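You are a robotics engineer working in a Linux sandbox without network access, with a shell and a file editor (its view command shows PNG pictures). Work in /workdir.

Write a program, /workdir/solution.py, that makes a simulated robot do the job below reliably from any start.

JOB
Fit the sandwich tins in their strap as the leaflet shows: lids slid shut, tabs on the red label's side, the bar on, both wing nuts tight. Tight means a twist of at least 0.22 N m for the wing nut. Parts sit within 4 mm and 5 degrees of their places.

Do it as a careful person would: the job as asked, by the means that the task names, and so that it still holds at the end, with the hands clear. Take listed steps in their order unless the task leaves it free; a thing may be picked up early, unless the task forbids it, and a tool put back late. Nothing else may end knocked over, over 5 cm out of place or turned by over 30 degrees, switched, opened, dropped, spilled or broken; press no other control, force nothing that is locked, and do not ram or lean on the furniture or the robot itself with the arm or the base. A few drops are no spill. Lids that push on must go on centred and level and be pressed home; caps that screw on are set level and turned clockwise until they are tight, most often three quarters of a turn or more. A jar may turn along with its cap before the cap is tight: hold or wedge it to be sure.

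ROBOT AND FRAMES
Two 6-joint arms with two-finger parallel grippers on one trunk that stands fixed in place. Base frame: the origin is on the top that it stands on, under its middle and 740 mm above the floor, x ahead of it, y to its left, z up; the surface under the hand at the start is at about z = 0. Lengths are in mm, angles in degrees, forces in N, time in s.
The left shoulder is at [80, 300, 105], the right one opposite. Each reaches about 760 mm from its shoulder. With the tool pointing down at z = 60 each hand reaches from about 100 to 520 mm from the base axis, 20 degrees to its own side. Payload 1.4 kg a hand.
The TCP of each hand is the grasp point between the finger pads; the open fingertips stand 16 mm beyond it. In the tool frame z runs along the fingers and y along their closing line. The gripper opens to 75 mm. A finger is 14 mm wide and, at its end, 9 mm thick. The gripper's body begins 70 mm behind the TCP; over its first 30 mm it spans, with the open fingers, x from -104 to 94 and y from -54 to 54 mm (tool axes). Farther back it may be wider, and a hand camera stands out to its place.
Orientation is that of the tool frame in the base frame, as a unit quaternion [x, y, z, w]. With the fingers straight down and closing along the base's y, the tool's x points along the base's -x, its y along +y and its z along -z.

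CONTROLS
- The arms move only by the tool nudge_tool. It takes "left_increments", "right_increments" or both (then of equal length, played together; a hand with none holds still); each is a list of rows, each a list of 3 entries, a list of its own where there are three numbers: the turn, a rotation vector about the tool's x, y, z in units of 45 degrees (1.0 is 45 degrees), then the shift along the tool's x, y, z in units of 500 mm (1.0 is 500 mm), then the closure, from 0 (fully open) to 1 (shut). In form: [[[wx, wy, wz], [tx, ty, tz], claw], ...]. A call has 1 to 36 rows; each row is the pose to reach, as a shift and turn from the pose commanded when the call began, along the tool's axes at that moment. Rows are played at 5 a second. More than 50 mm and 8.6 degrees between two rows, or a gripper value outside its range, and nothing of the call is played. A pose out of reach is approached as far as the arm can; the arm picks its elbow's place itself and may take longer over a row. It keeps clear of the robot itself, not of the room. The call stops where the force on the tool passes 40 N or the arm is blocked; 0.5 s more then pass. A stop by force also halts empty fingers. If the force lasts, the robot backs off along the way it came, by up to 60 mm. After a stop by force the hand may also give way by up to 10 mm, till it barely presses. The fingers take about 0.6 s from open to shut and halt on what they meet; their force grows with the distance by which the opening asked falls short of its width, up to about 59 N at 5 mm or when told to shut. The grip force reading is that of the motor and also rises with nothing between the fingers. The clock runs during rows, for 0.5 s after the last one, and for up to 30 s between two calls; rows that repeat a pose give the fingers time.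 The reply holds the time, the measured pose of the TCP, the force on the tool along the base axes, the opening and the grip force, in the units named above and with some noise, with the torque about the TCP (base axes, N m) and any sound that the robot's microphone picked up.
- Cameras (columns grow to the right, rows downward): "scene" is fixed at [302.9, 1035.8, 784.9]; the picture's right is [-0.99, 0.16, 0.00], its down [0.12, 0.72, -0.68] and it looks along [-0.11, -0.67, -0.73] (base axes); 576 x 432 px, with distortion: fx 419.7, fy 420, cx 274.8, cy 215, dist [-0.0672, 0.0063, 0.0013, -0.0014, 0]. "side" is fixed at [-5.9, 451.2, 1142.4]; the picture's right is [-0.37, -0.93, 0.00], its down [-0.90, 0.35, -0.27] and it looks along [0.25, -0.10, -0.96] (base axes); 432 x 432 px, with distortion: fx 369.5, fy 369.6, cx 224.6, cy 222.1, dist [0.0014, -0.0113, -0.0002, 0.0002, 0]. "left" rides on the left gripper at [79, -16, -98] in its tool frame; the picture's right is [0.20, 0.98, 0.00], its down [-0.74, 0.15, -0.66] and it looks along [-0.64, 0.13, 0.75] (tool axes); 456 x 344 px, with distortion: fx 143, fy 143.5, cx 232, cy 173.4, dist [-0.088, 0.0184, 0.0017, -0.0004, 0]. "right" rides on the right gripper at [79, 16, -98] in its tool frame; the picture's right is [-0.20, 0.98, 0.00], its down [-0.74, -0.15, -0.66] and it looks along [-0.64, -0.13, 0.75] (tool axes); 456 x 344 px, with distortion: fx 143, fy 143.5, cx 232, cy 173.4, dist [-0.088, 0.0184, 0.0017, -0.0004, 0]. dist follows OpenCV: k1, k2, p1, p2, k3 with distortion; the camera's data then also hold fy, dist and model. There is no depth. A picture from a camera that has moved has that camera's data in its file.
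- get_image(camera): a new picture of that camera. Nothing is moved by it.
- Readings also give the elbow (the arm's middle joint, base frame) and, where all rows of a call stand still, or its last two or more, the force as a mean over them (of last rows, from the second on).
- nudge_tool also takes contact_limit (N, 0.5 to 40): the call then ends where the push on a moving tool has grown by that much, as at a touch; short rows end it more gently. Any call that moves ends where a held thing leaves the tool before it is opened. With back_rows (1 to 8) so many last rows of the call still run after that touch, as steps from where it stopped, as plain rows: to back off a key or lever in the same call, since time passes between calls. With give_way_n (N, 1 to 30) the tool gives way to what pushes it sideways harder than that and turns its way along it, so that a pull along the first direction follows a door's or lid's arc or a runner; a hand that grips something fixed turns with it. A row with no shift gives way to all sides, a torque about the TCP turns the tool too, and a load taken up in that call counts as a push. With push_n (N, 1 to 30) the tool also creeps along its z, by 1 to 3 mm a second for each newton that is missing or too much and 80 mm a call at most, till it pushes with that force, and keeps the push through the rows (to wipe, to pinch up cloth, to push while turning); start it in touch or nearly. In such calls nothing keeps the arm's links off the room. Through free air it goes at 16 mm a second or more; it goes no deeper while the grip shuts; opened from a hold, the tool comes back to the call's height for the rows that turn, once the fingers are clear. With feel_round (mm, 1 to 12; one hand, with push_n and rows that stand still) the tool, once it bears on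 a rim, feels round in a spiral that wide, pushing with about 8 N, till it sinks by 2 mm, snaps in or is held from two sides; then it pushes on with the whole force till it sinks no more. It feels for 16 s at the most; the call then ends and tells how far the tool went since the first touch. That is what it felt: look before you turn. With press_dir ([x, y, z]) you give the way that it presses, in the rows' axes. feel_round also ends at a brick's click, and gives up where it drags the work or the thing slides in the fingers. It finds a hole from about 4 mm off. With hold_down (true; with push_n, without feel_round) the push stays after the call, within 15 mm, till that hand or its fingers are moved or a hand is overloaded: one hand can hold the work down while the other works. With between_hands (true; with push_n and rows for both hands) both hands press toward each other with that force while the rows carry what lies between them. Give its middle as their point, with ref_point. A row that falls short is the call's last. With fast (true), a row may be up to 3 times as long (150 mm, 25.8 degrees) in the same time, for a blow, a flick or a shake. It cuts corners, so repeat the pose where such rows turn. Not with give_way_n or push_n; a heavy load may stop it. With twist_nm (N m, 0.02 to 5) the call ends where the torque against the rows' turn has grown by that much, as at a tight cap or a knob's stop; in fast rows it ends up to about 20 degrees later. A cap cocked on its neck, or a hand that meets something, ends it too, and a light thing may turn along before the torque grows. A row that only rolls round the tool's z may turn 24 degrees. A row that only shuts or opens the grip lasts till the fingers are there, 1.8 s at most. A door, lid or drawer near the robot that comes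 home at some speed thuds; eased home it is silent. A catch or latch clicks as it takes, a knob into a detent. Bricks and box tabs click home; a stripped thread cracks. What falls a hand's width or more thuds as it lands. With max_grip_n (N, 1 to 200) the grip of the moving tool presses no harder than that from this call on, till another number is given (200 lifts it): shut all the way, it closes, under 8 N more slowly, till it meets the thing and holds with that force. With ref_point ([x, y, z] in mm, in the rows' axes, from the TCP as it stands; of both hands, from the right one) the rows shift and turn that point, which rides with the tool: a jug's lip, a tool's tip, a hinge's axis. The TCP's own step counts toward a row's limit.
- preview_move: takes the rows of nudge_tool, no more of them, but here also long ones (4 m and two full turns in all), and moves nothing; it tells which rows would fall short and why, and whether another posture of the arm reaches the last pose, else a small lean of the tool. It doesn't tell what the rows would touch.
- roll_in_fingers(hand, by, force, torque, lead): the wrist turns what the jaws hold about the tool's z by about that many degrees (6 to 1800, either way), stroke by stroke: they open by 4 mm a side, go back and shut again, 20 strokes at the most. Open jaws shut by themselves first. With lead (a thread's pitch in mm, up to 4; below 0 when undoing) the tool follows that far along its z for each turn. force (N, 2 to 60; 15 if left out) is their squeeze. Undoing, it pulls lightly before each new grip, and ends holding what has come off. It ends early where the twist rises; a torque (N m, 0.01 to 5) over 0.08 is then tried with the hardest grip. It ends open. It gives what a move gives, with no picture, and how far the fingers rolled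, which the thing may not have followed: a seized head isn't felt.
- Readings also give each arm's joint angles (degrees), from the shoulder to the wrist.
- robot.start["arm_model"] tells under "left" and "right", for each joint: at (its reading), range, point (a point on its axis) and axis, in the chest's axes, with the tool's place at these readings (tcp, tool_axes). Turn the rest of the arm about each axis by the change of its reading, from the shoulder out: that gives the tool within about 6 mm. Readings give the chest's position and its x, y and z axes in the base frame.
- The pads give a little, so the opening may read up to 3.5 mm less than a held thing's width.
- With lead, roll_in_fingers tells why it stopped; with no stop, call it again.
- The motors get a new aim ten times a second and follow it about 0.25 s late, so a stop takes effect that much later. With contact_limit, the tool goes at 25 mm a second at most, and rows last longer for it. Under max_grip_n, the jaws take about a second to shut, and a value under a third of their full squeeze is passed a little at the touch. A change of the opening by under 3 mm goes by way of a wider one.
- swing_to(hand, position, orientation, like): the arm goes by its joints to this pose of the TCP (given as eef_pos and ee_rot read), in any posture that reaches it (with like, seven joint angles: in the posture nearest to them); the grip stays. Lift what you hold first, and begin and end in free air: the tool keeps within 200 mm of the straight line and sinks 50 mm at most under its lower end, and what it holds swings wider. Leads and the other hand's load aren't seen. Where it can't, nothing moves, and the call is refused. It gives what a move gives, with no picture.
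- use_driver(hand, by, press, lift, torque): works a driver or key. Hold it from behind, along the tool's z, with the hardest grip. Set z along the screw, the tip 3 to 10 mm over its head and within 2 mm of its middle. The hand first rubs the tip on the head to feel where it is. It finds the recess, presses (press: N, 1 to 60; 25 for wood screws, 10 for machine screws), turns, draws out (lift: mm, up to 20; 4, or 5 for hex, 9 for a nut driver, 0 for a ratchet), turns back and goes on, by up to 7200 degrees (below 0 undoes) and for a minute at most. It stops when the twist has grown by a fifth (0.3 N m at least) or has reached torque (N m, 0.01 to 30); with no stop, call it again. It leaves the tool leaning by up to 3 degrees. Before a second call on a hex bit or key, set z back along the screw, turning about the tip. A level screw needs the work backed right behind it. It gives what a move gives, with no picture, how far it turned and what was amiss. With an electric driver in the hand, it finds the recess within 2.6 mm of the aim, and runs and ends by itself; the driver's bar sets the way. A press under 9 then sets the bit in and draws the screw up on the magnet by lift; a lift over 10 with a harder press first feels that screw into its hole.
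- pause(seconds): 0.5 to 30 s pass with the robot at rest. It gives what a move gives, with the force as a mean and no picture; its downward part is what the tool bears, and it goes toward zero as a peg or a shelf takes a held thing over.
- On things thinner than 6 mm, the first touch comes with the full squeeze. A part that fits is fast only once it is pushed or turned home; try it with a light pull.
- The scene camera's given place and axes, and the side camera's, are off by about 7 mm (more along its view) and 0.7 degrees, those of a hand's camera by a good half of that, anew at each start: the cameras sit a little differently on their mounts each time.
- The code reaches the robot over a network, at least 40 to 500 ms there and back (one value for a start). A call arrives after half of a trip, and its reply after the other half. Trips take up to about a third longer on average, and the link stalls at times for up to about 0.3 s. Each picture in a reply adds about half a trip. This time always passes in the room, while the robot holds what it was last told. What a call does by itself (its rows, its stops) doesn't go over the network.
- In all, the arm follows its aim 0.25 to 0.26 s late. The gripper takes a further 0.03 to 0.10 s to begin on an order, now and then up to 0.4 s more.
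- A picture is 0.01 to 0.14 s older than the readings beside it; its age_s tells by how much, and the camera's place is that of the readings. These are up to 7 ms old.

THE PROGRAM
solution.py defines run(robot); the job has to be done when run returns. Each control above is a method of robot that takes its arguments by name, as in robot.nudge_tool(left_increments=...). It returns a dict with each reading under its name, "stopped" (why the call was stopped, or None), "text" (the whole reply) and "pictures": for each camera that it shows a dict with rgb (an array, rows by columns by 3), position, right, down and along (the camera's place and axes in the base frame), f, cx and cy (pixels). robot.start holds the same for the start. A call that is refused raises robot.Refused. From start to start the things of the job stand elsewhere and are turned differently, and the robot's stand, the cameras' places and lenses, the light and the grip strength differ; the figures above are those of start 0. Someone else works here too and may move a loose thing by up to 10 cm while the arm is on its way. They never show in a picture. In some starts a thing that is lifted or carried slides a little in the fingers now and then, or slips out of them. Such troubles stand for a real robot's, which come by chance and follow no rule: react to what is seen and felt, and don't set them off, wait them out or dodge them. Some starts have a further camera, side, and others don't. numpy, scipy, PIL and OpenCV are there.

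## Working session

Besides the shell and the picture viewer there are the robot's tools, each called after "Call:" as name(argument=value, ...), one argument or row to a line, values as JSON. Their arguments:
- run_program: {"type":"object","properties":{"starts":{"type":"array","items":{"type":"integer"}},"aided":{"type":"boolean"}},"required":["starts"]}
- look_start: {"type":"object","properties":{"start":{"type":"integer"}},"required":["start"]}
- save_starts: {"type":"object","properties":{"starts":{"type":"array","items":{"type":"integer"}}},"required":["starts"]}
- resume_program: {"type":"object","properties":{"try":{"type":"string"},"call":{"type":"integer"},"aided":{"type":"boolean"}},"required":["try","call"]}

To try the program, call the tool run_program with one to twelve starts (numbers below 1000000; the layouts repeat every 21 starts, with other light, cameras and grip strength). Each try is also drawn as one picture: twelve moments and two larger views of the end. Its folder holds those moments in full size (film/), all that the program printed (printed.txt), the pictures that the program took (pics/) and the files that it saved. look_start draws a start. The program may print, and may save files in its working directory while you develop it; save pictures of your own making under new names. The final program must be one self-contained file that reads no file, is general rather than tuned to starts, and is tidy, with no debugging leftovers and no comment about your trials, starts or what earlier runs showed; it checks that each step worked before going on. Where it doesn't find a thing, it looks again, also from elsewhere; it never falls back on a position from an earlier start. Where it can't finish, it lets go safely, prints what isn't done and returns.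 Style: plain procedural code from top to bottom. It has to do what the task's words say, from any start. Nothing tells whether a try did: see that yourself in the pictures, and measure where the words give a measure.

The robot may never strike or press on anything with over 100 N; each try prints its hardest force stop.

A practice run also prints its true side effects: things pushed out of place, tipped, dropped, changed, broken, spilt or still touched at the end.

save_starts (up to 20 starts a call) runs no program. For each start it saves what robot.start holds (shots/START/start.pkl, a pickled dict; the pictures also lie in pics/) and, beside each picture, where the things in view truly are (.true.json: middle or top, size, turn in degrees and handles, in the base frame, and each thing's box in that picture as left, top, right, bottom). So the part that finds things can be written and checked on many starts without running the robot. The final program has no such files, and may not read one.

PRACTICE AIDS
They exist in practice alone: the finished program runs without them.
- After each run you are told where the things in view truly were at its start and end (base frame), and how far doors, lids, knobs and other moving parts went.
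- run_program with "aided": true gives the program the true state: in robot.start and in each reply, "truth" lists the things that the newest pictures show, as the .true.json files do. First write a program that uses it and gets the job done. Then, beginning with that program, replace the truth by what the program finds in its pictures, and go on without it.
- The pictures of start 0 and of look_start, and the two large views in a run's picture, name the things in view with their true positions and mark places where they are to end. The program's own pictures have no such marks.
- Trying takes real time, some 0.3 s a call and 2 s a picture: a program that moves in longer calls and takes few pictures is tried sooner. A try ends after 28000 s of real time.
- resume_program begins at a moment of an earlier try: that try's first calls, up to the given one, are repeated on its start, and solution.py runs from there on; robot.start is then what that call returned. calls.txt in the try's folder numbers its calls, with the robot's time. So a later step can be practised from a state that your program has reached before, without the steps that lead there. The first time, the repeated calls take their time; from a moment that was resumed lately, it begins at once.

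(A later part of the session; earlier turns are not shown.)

```bash
cd /workdir && ls -la . src dev runs | head -120 && wc -l src/* dev/*.py
```

```text
.:
total 64
drwxr-xr-x  9 agent agent  4096 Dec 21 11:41 .
drwxr-xr-x 22 root  root   4096 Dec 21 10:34 ..
drwxr-xr-x  2 agent agent  4096 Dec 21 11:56 dev
drwxr-xr-x  2 agent agent  4096 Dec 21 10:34 pics
drwxr-xr-x 22 agent agent  4096 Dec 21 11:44 runs
drwxr-xr-x 23 agent agent  4096 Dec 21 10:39 shots
-rw-r--r--  1 agent agent 28069 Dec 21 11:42 solution.py
drwxr-xr-x  2 agent agent  4096 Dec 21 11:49 src
drwxr-xr-x  3 agent agent  4096 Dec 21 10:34 start0
drwxr-xr-x  2 agent agent  4096 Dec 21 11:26 view

dev:
total 252272
drwxr-xr-x 2 agent agent      4096 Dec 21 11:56 .
drwxr-xr-x 9 agent agent      4096 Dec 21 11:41 ..
-rw-r--r-- 1 agent agent       222 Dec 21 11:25 bar.txt
-rw-r--r-- 1 agent agent      1980 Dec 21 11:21 cal.py
-rw-r--r-- 1 agent agent      1632 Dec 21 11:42 cover.py
-rw-r--r-- 1 agent agent      1005 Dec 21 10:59 crop.py
-rw-r--r-- 1 agent agent      1297 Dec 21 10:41 kin.py
-rw-r--r-- 1 agent agent       283 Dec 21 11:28 lay.py
-rw-r--r-- 1 agent agent      2091 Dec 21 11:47 lib.py
-rw-r--r-- 1 agent agent       508 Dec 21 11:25 lid.txt
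-rw-r--r-- 1 agent agent       331 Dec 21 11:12 m1.py
-rw-r--r-- 1 agent agent      1286 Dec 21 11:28 m10.py
-rw-r--r-- 1 agent agent      1019 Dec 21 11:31 m11.py
-rw-r--r-- 1 agent agent       943 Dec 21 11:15 m2.py
-rw-r--r-- 1 agent agent       699 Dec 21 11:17 m3.py
-rw-r--r-- 1 agent agent      1595 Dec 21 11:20 m4.py
-rw-r--r-- 1 agent agent      1816 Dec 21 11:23 m5.py
-rw-r--r-- 1 agent agent      1805 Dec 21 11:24 m6.py
-rw-r--r-- 1 agent agent       581 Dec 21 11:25 m7.py
-rw-r--r-- 1 agent agent      1610 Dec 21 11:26 m8.py
-rw-r--r-- 1 agent agent      2450 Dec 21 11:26 m9.py
-rw-r--r-- 1 agent agent      3218 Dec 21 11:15 meas.py
-rw-r--r-- 1 agent agent      4815 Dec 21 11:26 models0.py
-rw-r--r-- 1 agent agent       691 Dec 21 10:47 mont.py
-rw-r--r-- 1 agent agent       473 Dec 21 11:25 nut.txt
-rw-r--r-- 1 agent agent        21 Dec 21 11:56 o1.txt
-rw-r--r-- 1 agent agent       207 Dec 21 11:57 o2.txt
-rw-r--r-- 1 agent agent    260704 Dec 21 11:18 poses.pkl
-rw-r--r-- 1 agent agent    122277 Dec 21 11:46 resp.pkl
-rw-r--r-- 1 agent agent       540 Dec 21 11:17 sd.pkl
-rw-r--r-- 1 agent agent       417 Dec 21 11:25 strap.txt
-rw-r--r-- 1 agent agent       722 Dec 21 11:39 t1.py
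-rw-r--r-- 1 agent agent      1088 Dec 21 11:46 t2.py
-rw-r--r-- 1 agent agent      1232 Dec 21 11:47 t3.py
-rw-r--r-- 1 agent agent       378 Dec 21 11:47 t4.py
-rw-r--r-- 1 agent agent       931 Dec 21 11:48 t5.py
-rw-r--r-- 1 agent agent      1775 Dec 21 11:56 t6.py
-rw-r--r-- 1 agent agent      1048 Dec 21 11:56 t7.py
-rw-r--r-- 1 agent agent       658 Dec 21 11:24 tin.txt
-rw-r--r-- 1 agent agent 257739527 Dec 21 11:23 views.pkl
-rw-r--r-- 1 agent agent      7409 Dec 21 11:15 vis0.py
-rw-r--r-- 1 agent agent      1206 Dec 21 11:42 wrap.py
-rw-r--r-- 1 agent agent      1143 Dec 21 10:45 x1.py
-rw-r--r-- 1 agent agent      1602 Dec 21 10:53 x2.py
-rw-r--r-- 1 agent agent      1673 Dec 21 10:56 x3.py
-rw-r--r-- 1 agent agent      1386 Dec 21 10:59 x4.py
-rw-r--r-- 1 agent agent      1622 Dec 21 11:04 x5.py
-rw-r--r-- 1 agent agent      4405 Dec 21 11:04 xlib.py
-rw-r--r-- 1 agent agent      1090 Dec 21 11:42 y1.py

runs:
total 88
drwxr-xr-x 22 agent agent 4096 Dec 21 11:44 .
drwxr-xr-x  9 agent agent 4096 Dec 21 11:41 ..
drwxr-xr-x  3 agent agent 4096 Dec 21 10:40 003_start3
drwxr-xr-x  4 agent agent 4096 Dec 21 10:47 004_start0
drwxr-xr-x  4 agent agent 4096 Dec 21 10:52 005_start0
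drwxr-xr-x  4 agent agent 4096 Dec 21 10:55 006_start0
drwxr-xr-x  4 agent agent 4096 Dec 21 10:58 007_start0
drwxr-xr-x  4 agent agent 4096 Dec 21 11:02 008_start15
drwxr-xr-x  4 agent agent 4096 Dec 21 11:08 009_start0
drwxr-xr-x  4 agent agent 4096 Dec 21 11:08 009_start4
drwxr-xr-x  4 agent agent 4096 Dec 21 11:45 010_start0
drwxr-xr-x  4 agent agent 4096 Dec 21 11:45 010_start10
drwxr-xr-x  4 agent agent 4096 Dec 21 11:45 010_start11
drwxr-xr-x  4 agent agent 4096 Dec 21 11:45 010_start12
drwxr-xr-x  4 agent agent 4096 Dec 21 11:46 010_start13
drwxr-xr-x  4 agent agent 4096 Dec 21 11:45 010_start14
drwxr-xr-x  4 agent agent 4096 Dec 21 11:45 010_start15
drwxr-xr-x  4 agent agent 4096 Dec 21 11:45 010_start19
drwxr-xr-x  4 agent agent 4096 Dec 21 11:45 010_start20
drwxr-xr-x  4 agent agent 4096 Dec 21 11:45 010_start3
drwxr-xr-x  4 agent agent 4096 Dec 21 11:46 010_start6
drwxr-xr-x  4 agent agent 4096 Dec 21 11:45 010_start9

src:
total 52
drwxr-xr-x 2 agent agent  4096 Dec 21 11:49 .
drwxr-xr-x 9 agent agent  4096 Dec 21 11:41 ..
-rw-r--r-- 1 agent agent 10421 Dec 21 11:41 a_base.py
-rw-r--r-- 1 agent agent 12641 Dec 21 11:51 b_see.py
-rw-r--r-- 1 agent agent  8975 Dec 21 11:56 c_find.py
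-rw-r--r-- 1 agent agent  2791 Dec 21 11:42 d_move.py
  252 src/a_base.py
  262 src/b_see.py
  183 src/c_find.py
   73 src/d_move.py
   38 dev/cal.py
   22 dev/cover.py
   15 dev/crop.py
   29 dev/kin.py
    7 dev/lay.py
   35 dev/lib.py
    8 dev/m1.py
   20 dev/m10.py
   14 dev/m11.py
   20 dev/m2.py
   11 dev/m3.py
   24 dev/m4.py
   30 dev/m5.py
   20 dev/m6.py
   11 dev/m7.py
   16 dev/m8.py
   40 dev/m9.py
   59 dev/meas.py
   63 dev/models0.py
   14 dev/mont.py
   11 dev/t1.py
   16 dev/t2.py
   23 dev/t3.py
    9 dev/t4.py
   13 dev/t5.py
   28 dev/t6.py
   13 dev/t7.py
  113 dev/vis0.py
   23 dev/wrap.py
   23 dev/x1.py
   44 dev/x2.py
   44 dev/x3.py
   27 dev/x4.py
   30 dev/x5.py
   89 dev/xlib.py
   16 dev/y1.py
 1788 total
```

```bash
cd /workdir && cat src/a_base.py src/b_see.py
```

```text
"""Fit four sandwich tins in their strap: tins, sliding lids, locking bar, wing nuts.

The left arm does the work and its hand camera does the seeing. Models of the parts are
fitted to the edges in each picture, and one Kalman filter keeps the poses of all parts
together with the errors of the arm's readings. Lengths are in mm, angles in degrees,
poses are 4 x 4 matrices. The strap, the tins and the lids share their axes: x is the way
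that a lid slides on (away from the red label), y runs along the strap and z is up.
"""
from itertools import product

import cv2
import numpy as np
from scipy.spatial import ConvexHull
from scipy.spatial.transform import Rotation

S = {}  # what is known during a run: the robot, its readings, the things and their errors


# ---------------------------------------------------------------- poses

X, Y, Z = 0, 1, 2


def shift(x=0.0, y=0.0, z=0.0):
    pose = np.eye(4)
    pose[:3, 3] = x, y, z
    return pose


def turn(axis, angle):
    pose = np.eye(4)
    i, j = (axis + 1) % 3, (axis + 2) % 3
    pose[i, i] = pose[j, j] = np.cos(np.radians(angle))
    pose[j, i] = np.sin(np.radians(angle))
    pose[i, j] = -pose[j, i]
    return pose


def frame(position, axes):
    pose = shift(*position)
    pose[:3, :3] = axes
    return pose


def inverse(pose):
    return frame(-pose[:3, :3].T @ pose[:3, 3], pose[:3, :3].T)


def carry(pose, points):
    return np.asarray(points, float) @ pose[:3, :3].T + pose[:3, 3]


def twist(step):
    """The pose made of a shift (first three numbers) and a rotation vector (last three)."""
    return frame(step[:3], Rotation.from_rotvec(np.radians(step[3:])).as_matrix())


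def step_between(a, b):
    """The twist that leads from pose a to pose b, in the axes of a."""
    pose = inverse(a) @ b
    return np.r_[pose[:3, 3], np.degrees(Rotation.from_matrix(pose[:3, :3]).as_rotvec())]


def gap_between(a, b):
    step = step_between(a, b)
    return np.linalg.norm(step[:3]), np.linalg.norm(step[3:])


def adjoint(pose):
    """Takes a small twist in the axes of the pose to the axes in which the pose is given."""
    axes = pose[:3, :3]
    lever = np.radians(np.cross(pose[:3, 3], axes.T).T)
    return np.block([[axes, lever], [np.zeros((3, 3)), axes]])


def heading(pose):
    return np.degrees(np.arctan2(pose[1, 0], pose[0, 0]))


def pointing(yaw, tilt=0.0):
    """Fingers down with the camera behind them, leaning out by tilt toward the heading yaw."""
    return turn(Z, yaw) @ turn(Y, 180 - tilt)


# ---------------------------------------------------------------- the left arm

FOOT = shift(60, 300, 0)
UPPER_ARM, FOREARM, BEND = 264.0, 252.25, 13.76
WRIST_TO_TOOL = shift(44, 0, 166.3)
MOUNT = twist([78.5, -16.2, -97.5, -34.35, -27.89, 74.75])
JOINT_RANGE = np.array([[-148, -88, 22, -88, 2, -118], [173, 118, 175, 88, 178, 118]])

# The arm's unknowns: the zeros of its joints, their play, its stand (height, two leans) and its sag.
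ZEROS, PLAY, STAND, SAG = slice(0, 6), slice(6, 12), slice(12, 15), slice(15, 17)
ARM_SPREAD = np.r_[0, 2, 2, 3, 2.5, 2.5, np.full(6, 0.2), 6, 0.4, 0.8, 0.6, 0.6]


def links(joints):
    """Poses of the shoulder, the elbow, the wrist and the tool."""
    shoulder = FOOT @ turn(Z, -joints[0]) @ shift(20, 0, 105) @ turn(Y, joints[1])
    elbow = shoulder @ shift(z=UPPER_ARM) @ turn(Y, joints[2] - BEND)
    wrist = elbow @ shift(z=FOREARM) @ turn(Y, joints[3] + BEND)
    tool = wrist @ shift(z=74) @ turn(X, 90 - joints[4]) @ turn(Z, -joints[5]) @ WRIST_TO_TOOL
    return shoulder, elbow, wrist, tool


def solve_joints(tool):
    """Joint angles of a faultless arm for this pose; beyond its reach, those with a straight elbow."""
    wrist = inverse(FOOT) @ tool @ inverse(WRIST_TO_TOOL)
    azimuth = np.degrees(np.arctan2(wrist[1, 3], wrist[0, 3]))
    wrist = turn(Z, -azimuth) @ wrist
    side = np.degrees(np.arcsin(np.clip(wrist[1, 2], -1, 1)))
    pitch = np.degrees(np.arctan2(wrist[0, 2], wrist[2, 2])) % 360
    out = wrist[0, 3] - 20 - 74 * np.sin(np.radians(pitch))
    up = wrist[2, 3] - 105 - 74 * np.cos(np.radians(pitch))
    fold = np.arccos(np.clip((out**2 + up**2 - UPPER_ARM**2 - FOREARM**2) / (2 * UPPER_ARM * FOREARM), -1, 1))
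    lean = np.degrees(np.arctan2(out, up) - np.arctan2(FOREARM * np.sin(fold), UPPER_ARM + FOREARM * np.cos(fold)))
    elbow = np.degrees(fold) + BEND
    roll = heading(turn(X, side) @ turn(Y, -pitch) @ wrist)
    return np.array([-azimuth, lean, elbow, pitch - lean - elbow, 90 + side, -roll])


def joint_errors(joints, arm):
    upper, fore = np.sin(np.radians([joints[1], joints[1] + joints[2] - BEND]))
    return arm[ZEROS] + arm[PLAY] + np.r_[0, arm[SAG] * [upper + fore - 1, fore - 1], 0, 0, 0]


def stand(arm):
    height, roll, pitch = arm[STAND]
    return FOOT @ shift(z=height) @ turn(X, roll) @ turn(Y, pitch) @ inverse(FOOT)


def tool_at(joints, arm=None):
    """Where the tool truly is when the joints read so."""
    arm = S["arm"] if arm is None else arm
    return stand(arm) @ links(joints + joint_errors(joints, arm))[3]


def joints_for(tool):
    """What the joints read when the tool truly has this pose."""
    true = solve_joints(inverse(stand(S["arm"])) @ tool)
    return true - joint_errors(true - S["arm"][ZEROS], S["arm"])


def joint_room(tool):
    """Degrees left to the nearest end of a joint's range; below zero the pose is out of reach."""
    joints = joints_for(tool)
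    return min((joints - JOINT_RANGE[0]).min(), (JOINT_RANGE[1] - joints).min())


# ---------------------------------------------------------------- shapes

WOOD, DARK, RED, BRASS, GREY, BLUE, STEEL, BLACK = range(8)
POCKETS = (-123, -41, 41, 123)
STUDS = (-180, 180)
STUD_TOP, POST_TOP, BAR_THICKNESS = 77.0, 52.4, 8.0
TIN_SEAT, TIN_HEIGHT, LID_SEAT, REST_TOP = 2.0, 48.0, 43.3, 14.0

# Which way brightness, redness and blueness change across an edge from one paint to another.
CONTRAST = np.zeros((8, 8, 3))
for darker, lighter, change in [
        (DARK, WOOD, (1, .5, -.5)), (BLACK, WOOD, (1, .5, -.5)), (GREY, WOOD, (0, .6, -1)), (DARK, GREY, (1, 0, 0)),
        (WOOD, RED, (-.3, 1, 0)), (DARK, RED, (0, 1, 0)), (GREY, RED, (-.3, 1, 0)),
        (WOOD, BRASS, (-.4, .3, -1)), (DARK, BRASS, (0, .5, -1)), (GREY, BRASS, (-.3, .5, -1)),
        (WOOD, BLUE, (-.5, -1, 1)), (DARK, BLUE, (0, -1, 1)), (GREY, BLUE, (-.5, -1, 1)), (BRASS, BLUE, (0, -1, 1))]:
    CONTRAST[darker, lighter] = change
    CONTRAST[lighter, darker] = np.negative(change)


def box(x0, x1, y0, y1, z0, z1):
    return list(product((x0, x1), (y0, y1), (z0, z1)))


def rod(y, *rings):
    angles = np.radians(np.arange(0, 360, 22.5))
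    return [(radius * np.cos(a), y + radius * np.sin(a), z) for radius, z in rings for a in angles]


def rounded(length, width, z):
    return [(a * (length - u), b * (width - v), z)
            for a, b in product((-1, 1), repeat=2) for u, v in ((0, 2.8), (.85, .85), (2.8, 0))]


def make_shape(pieces, spacing=1.5):
    """Convex pieces (corners, paint) as solids, with points strung along all of their edges."""
    solids, strung = [], []
    for corners, paint in pieces:
        corners = np.array(corners, float)
        hull = ConvexHull(corners)
        middle = corners.mean(0)
        solids.append(dict(planes=np.unique(hull.equations.round(6), axis=0), paint=paint, middle=middle,
                           radius=np.linalg.norm(corners - middle, axis=1).max()))
        for face, corner in product(range(len(hull.simplices)), range(3)):
            other = hull.neighbors[face, corner]
            normals = hull.equations[[face, other], :3]
            if other > face and normals[0] @ normals[1] < .99999:
                a, b = corners[np.delete(hull.simplices[face], corner)]
                count = int(np.ceil(np.linalg.norm(b - a) / spacing))
                points = a + np.outer(np.arange(count) + .5, b - a) / count
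                strung.append(np.c_[points, np.tile(np.r_[(b - a) / count, normals.ravel()], (count, 1))])
    points, along, normal_a, normal_b = np.split(np.vstack(strung), 4, axis=1)
    return dict(solids=solids, points=points, along=along, normals=(normal_a, normal_b))


def strap_pieces():
    pieces = [(box(-53.8, -49.6, -45, 45, 2.5, 23.4), RED)]
    for s in (-1, 1):
        pieces += [(box(s * 49.9, s * 52.7, -192, 192, 0, 22.7), DARK),
                   (box(s * 21.7, s * 38.3, -192, 192, 0, TIN_SEAT), DARK),
                   (box(-49.9, 49.9, s * 168.1, s * 192, 2, 6), DARK),
                   (rod(s * 180, (6.9, 3), (6.9, POST_TOP)), DARK),
                   (rod(s * 180, (2.6, 50), (2.6, 75), (1.7, STUD_TOP)), STEEL)]
        pieces += [(box(-49.9, 49.9, y + s * 24, y + s * 26.6, 2, 19.9), DARK) for y in POCKETS]
    return pieces


def tin_pieces():
    pieces = [(rounded(47.3, 21.3, 0) + rounded(48.3, 22.3, 1.5) + rounded(50, 24.5, TIN_HEIGHT), BRASS)]
    for s in (-1, 1):
        lip = product((-1, 1), ((50, 23), (50, 26), (43, 28)), (45.5, TIN_HEIGHT))
        pieces.append(([(a * x, s * y, z) for a, (x, y), z in lip], BRASS))
    return pieces


def lid_pieces():
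    pieces = [(box(-50, 50, -30.5, 30.5, 5.2, 7.5), GREY),
              (box(-47.3, -19.9, -1.9, 1.9, 6.5, 21) + box(-43.3, -23.9, -1.9, 1.9, 21, 25), RED),
              (box(-52, -50, -20, 20, 0, 7.5), GREY)]
    return pieces + [(box(-50, 40, s * 25.1, s * 30.5, 0, 6.2), GREY) for s in (-1, 1)]


def nut_pieces():
    wing = ((6, .5), (17.5, 10), (17.5, 18.4), (15, 21), (9, 18), (6, 8))
    wings = [([(x, s * y, z) for x in (-1.9, 1.9) for y, z in wing], STEEL) for s in (-1, 1)]
    return wings + [(rod(0, (7.5, 0), (7.25, 8.4)), STEEL)]


def finger_pieces(width):
    pieces = []
    for s in (-1, 1):
        tip, knee, root, foot = (
            box(x0, x1, s * (width / 2 + y0), s * (width / 2 + y1), z, z) for x0, x1, y0, y1, z in (
                (-6.7, 6.5, 0, 2.3, 16), (-28.9, 6.5, .6, 7, -10.3), (-66.6, 5.6, 3.4, 25.3, -52.7),
                (-66.6, 5.6, 4, 22.8, -61.8)))
        pieces += [(tip + knee, BLACK), (knee + root + foot, BLACK)]
    return pieces + [(box(-45, 5.6, width / 2 - 34, width / 2 + 23.5, -68, -61.8), BLACK)]


SHAPES = dict(
    strap=make_shape(strap_pieces()), tin=make_shape(tin_pieces()), lid=make_shape(lid_pieces()),
    bar=make_shape([(box(-10.8, 10.8, -192, 192, 0, BAR_THICKNESS), BLUE)]), nut=make_shape(nut_pieces(), 1),
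    gripper=make_shape([(box(-104, 6, -50, 50, -160, -66), BLACK)], 5))


# ---------------------------------------------------------------- the things and their errors

COUNTS = dict(strap=1, leaflet=1, tin=4, lid=4, bar=1, nut=2)
ON_TABLE = np.array([1, 1, 0, 0, 0, .6])  # the ways in which a thing that stands can be off
CREEP = .15 * ON_TABLE  # how far it may have gone from one picture to the next


def set_up(robot):
    kinds = ["camera"] + [kind for kind, count in COUNTS.items() for _ in range(count)]
    things = [dict(kind=kind, parent=None, pose=None, drift=np.zeros(6), done=False,
                   errors=slice(len(ARM_SPREAD) + 6 * i, len(ARM_SPREAD) + 6 * i + 6)) for i, kind in enumerate(kinds)]
    S.clear()
    S.update(robot=robot, hand=dict(kind="hand"), camera=things[0], strap=things[1], things=things[1:], grip=0.0,
             arm=np.zeros(len(ARM_SPREAD)), spread=np.diag(np.r_[ARM_SPREAD, np.zeros(6 * len(things))] ** 2))
    note_reply(robot.start)
    S["looked_from"] = S["joints"]
    put(S["camera"], S["hand"], MOUNT, (3, 3, 3, .4, .4, .4))


def read_pose(reply, hand="left"):
    return frame(reply[hand + "_eef_pos"], Rotation.from_quat(reply[hand + "_ee_rot"]).as_matrix())


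def note_reply(reply):
    S.update(reply=reply, joints=solve_joints(read_pose(reply)), width=reply["left_grip_width"])


def known(*kinds):
    return [t for t in S["things"] if t["pose"] is not None and (not kinds or t["kind"] in kinds)]


def put(thing, parent, pose, spread, drift=0.0):
    """Note that a thing sits so on its parent (None is the table), give or take the spread."""
    errors = thing["errors"]
    thing.update(parent=parent, pose=pose, drift=np.zeros(6) + drift)
    S["spread"][errors, :] = S["spread"][:, errors] = 0
    doubt(thing, spread)


def doubt(thing, spread):
    S["spread"][thing["errors"], thing["errors"]] += np.diag(np.square(spread, dtype=float))


def place_of(thing):
    if thing is None:
        return np.eye(4)
    if thing is S["hand"]:
        return tool_at(S["joints"])
    return place_of(thing["parent"]) @ thing["pose"]


def sway(thing):
    """The twist of a thing, in the table's axes, for each of the filter's unknowns."""
    rates = np.zeros((6, len(S["spread"])))
    if thing is S["hand"]:
        back = inverse(place_of(thing))
        for i, change in enumerate(np.eye(len(ARM_SPREAD)) * 1e-3):
            moved = tool_at(S["joints"], S["arm"] + change) @ back
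            rates[:, i] = np.r_[moved[:3, 3], np.degrees(moved[[2, 0, 1], [1, 2, 0]])] * 1e3
    elif thing is not None:
        rates += sway(thing["parent"])
        rates[:, thing["errors"]] += adjoint(place_of(thing))
    return rates


def correct(change):
    S["arm"] = S["arm"] + change[:len(ARM_SPREAD)]
    for thing in [S["camera"]] + known():
        thing["pose"] = thing["pose"] @ twist(change[thing["errors"]])


def forget_play():
    """The joints' play changes as the arm moves."""
    kept = np.ones(len(S["spread"]))
    kept[PLAY] = .85 * np.exp(-np.abs(S["joints"] - S["looked_from"]).max() / 20)
    S["arm"] = S["arm"] * kept[:len(ARM_SPREAD)]
    S["spread"] = S["spread"] * np.outer(kept, kept)
    S["spread"][PLAY, PLAY] += np.diag((1 - kept[PLAY] ** 2) * ARM_SPREAD[PLAY] ** 2)
    S["looked_from"] = S["joints"]


# ---------------------------------------------------------------- fitting shapes to pictures

FIT_STAGES = ((12, (7, 5, 3.5, 2.5)), (6, (2.5, 1.8, 1.2)), (3, (1, .7)))  # px: reach, then blurs
GOOD_FIT, ENOUGH_EDGE = .55, 8


def take_picture():
    picture = dict(S["robot"].get_image(camera="left")["pictures"]["left"])
    axes = Rotation.from_matrix(np.transpose([picture["right"], picture["down"], picture["along"]])).as_matrix()
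    colours = cv2.cvtColor(np.float32(picture["rgb"]) / 255, cv2.COLOR_RGB2YCrCb) * np.float32([255, 400, 400])
    S["joints"] = solve_joints(frame(picture["position"], axes) @ inverse(MOUNT))
    picture.update(joints=S["joints"], fingers=make_shape(finger_pieces(S["width"]), 1),
                   colours=cv2.GaussianBlur(colours, (0, 0), .5))
    return picture


def project(picture, points):
    k1, k2, p1, p2 = picture["dist"][:4]
    depth = np.maximum(points[..., 2], 1.0)
    x, y = points[..., 0] / depth, points[..., 1] / depth
    r2 = x * x + y * y
    radial = 1 + k1 * r2 + k2 * r2 * r2
    return np.stack([picture["f"] * (x * radial + 2 * p1 * x * y + p2 * (r2 + 2 * x * x)) + picture["cx"],
                     picture["fy"] * (y * radial + 2 * p2 * x * y + p1 * (r2 + 2 * y * y)) + picture["cy"]], -1)


def in_picture(picture, points, border=4):
    pixels = project(picture, points)
    limit = np.array(picture["rgb"].shape[1::-1]) - 1 - border
    return (points[..., 2] > 10) & ((pixels > border) & (pixels < limit)).all(-1)


def cast_rays(scene, rays):
    """Depth, paint and surface normal of what unit rays from the camera meet first."""
    depth, paint, normal = np.full(len(rays), 1e4), np.zeros(len(rays), int), np.zeros((len(rays), 3))
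    for shape, pose in scene:
        eye = inverse(pose)[:3, 3]
        for solid in shape["solids"]:
            middle = carry(pose, solid["middle"])
            tangent = middle @ middle - solid["radius"] ** 2
            near = np.flatnonzero(rays @ middle > (np.sqrt(tangent) if tangent > 0 else -1e9))
            normals = solid["planes"][:, :3] @ pose[:3, :3].T
            slope = rays[near] @ normals.T + 1e-12
            meets = -(solid["planes"] @ np.r_[eye, 1]) / slope
            entries = np.where(slope < 0, meets, -1e9)
            entry = entries.max(1)
            hit = (0 < entry) & (entry < np.where(slope > 0, meets, 1e9).min(1)) & (entry < depth[near])
            depth[near[hit]], paint[near[hit]] = entry[hit], solid["paint"]
            normal[near[hit]] = normals[entries[hit].argmax(1)]
    return depth, paint, normal


def outline(picture, shape, pose):
    """Points about 3 px apart on the edges that face the camera, and their directions, in its axes."""
    to_eye = inverse(pose)[:3, 3] - shape["points"]
    a, b = shape["normals"]
    faces_a, faces_b = (to_eye * a).sum(1) > 0, (to_eye * b).sum(1) > 0
    shown = (faces_a != faces_b) | (faces_a & ((a * b).sum(1) < .6))
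    points, along = carry(pose, shape["points"][shown]), shape["along"][shown] @ pose[:3, :3].T
    inside = in_picture(picture, points)
    points, along = points[inside], along[inside]
    run = np.cumsum(np.linalg.norm(project(picture, points + along) - project(picture, points), axis=1))
    chosen = np.diff(run // 3, prepend=0) > 0
    return points[chosen], along[chosen]


def expected_edges(picture, things):
    """The edge points of these things that nothing hides, with what should show on their two sides."""
    view = inverse(place_of(S["camera"]))
    hand = view @ place_of(S["hand"])
    parts = {id(t): (SHAPES[t["kind"]], view @ place_of(t)) for t in known(*SHAPES)}
    parts[id(S["hand"])] = (picture["fingers"], hand)
    outlines = [outline(picture, *parts[id(t)]) for t in things]
    owner = np.repeat(np.arange(len(things)), [len(points) for points, _ in outlines])
    points, along = (np.vstack(part) for part in zip(*outlines))
    pixels = project(picture, points)
    tangent = project(picture, points + .01 * along) - pixels
    across = tangent[:, ::-1] * (-1, 1) / np.linalg.norm(tangent, axis=1, keepdims=True)
    sideways = np.cross(points, along)
    sideways /= np.linalg.norm(sideways, axis=1, keepdims=True)
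    gain = ((project(picture, points + .01 * sideways) - pixels) * across).sum(1, keepdims=True) / .01
    rays = np.vstack([points + offset * sideways / gain for offset in (-2.5, -.15, .15, 2.5)])
    scene = list(parts.values()) + [(SHAPES["gripper"], hand)]
    depth, paint, normal = cast_rays(scene, rays / np.linalg.norm(rays, axis=1, keepdims=True))
    depth, paint, normal = depth.reshape(4, -1), paint.reshape(4, -1), normal.reshape(4, -1, 3)
    changes = (paint[1:] != paint[:-1]) | ((paint[1:] != WOOD) & ((normal[1:] * normal[:-1]).sum(2) < .6))
    distance = np.linalg.norm(points, axis=1)
    seen = changes[1] & (np.abs(depth[1:3].min(0) - distance) < .6 + .008 * distance)
    weight = np.where(paint[1] != paint[2], 1, .25) * np.where(changes[0] | changes[2], .4, 1)
    rates = np.c_[sideways * gain, np.radians(np.cross(points, sideways * gain))]
    edges = dict(owner=owner, pixels=pixels, across=across, rates=rates, weight=weight,
                 contrast=CONTRAST[paint[1], paint[2]])
    return {name: values[seen] for name, values in edges.items()}


def search_edges(picture, edges, reach):
    """Offsets and credit of the three strongest edges that the picture shows across each expected one."""
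    offsets = np.arange(-reach - 1, reach + 1.1, .5)
    profile = 0
    for sidestep in (-1, 0, 1):
        start = edges["pixels"] + sidestep * edges["across"][:, ::-1] * (1, -1)
        path = np.float32(start[:, None] + offsets[:, None] * edges["across"][:, None])
        profile = profile + cv2.remap(picture["colours"], path, None, cv2.INTER_CUBIC, None, cv2.BORDER_REPLICATE) / 3
    change = profile[:, 2:] - profile[:, :-2]
    size = np.linalg.norm(change, axis=2) * np.where((change * edges["contrast"][:, None]).sum(2) >= 0, 1, .1)
    before, here, after = size[:, :-2], size[:, 1:-1], size[:, 2:]
    strength = np.where((here > before) & (here >= after), here, 0)
    place = offsets[2:-2] + .25 * (before - after) / np.minimum(before - 2 * here + after, -1e-6)
    best = np.argsort(-strength, 1)[:, :3]
    place, strength = np.take_along_axis(place, best, 1), np.take_along_axis(strength, best, 1)
    return np.clip(place, -reach, reach), np.minimum(strength / 12, 1) ** 2 * np.sqrt(strength / (strength[:, :1] + 1e-6))


def fit_shapes(picture, things):
    """Correct the filter by the edges of these things. Gives the share of each one's edges that was
    found, or None for a thing that hardly shows."""
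    prior, total = S["spread"], np.zeros(len(S["spread"]))
    for reach, blurs in FIT_STAGES:
        edges = expected_edges(picture, things)
        if not len(edges["owner"]):
            return [None] * len(things)
        place, credit = search_edges(picture, edges, reach)
        to_view, camera = adjoint(inverse(place_of(S["camera"]))), sway(S["camera"])
        rates = np.zeros((len(place), len(total)))
        for i, thing in enumerate(things):
            own = edges["owner"] == i
            rates[own] = edges["rates"][own] @ (to_view @ (sway(thing) - camera))
        unsure = np.maximum(1.5 * np.sqrt(np.abs(((rates @ prior) * rates).sum(1))), .7)
        change = np.zeros(len(total))
        for blur in np.repeat(blurs, 3):
            blur = np.minimum(blur, unsure)
            miss = place - (rates @ change)[:, None]
            likely = credit * np.exp(-.5 * (miss / blur[:, None]) ** 2)
            found = edges["weight"] * likely.sum(1) / (likely.sum(1) + .15)
            weighted = rates.T * (found / (2 * blur) ** 2)
            after = np.linalg.solve(np.eye(len(total)) + prior @ (weighted @ rates), prior)
            target = (likely * miss).sum(1) / (likely.sum(1) + 1e-9) + rates @ (total + change)
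            change = after @ (weighted @ target) - total
        correct(change)
        total += change
    S["spread"] = (after + after.T) / 2
    expected, found = (np.bincount(edges["owner"], w, len(things)) for w in (edges["weight"], found))
    return [f / e if e >= ENOUGH_EDGE else None for f, e in zip(found, expected)]


def remember():
    return S["arm"], S["spread"].copy(), [dict(t) for t in [S["camera"]] + S["things"]]


def recall(memory):
    S.update(arm=memory[0], spread=memory[1].copy())
    for thing, before in zip([S["camera"]] + S["things"], memory[2]):
        thing.update(before)


def match(picture, things=None):
    """Fit the things to a picture, leaving out those that are not where they are expected.
    Each one's "fit" then tells the share of its edges that was found, or is None if it hardly shows."""
    S["joints"] = picture["joints"]
    forget_play()
    things = things or known(*SHAPES)
    for thing in known():
        doubt(thing, thing["drift"])
        thing["fit"] = None
    memory, shares = remember(), []
    while things:
        fits = list(zip(things, fit_shapes(picture, things)))
        shares += fits
        missing = [share for _, share in fits if share is not None and share < GOOD_FIT]
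        if not missing:
            break
        things = [t for t, share in fits if share is not None and share > min(min(missing) + .15, GOOD_FIT)]
        recall(memory)
    for thing, share in shares:
        thing["fit"] = share


def fits(thing):
    return (thing["fit"] or 0) >= GOOD_FIT
```

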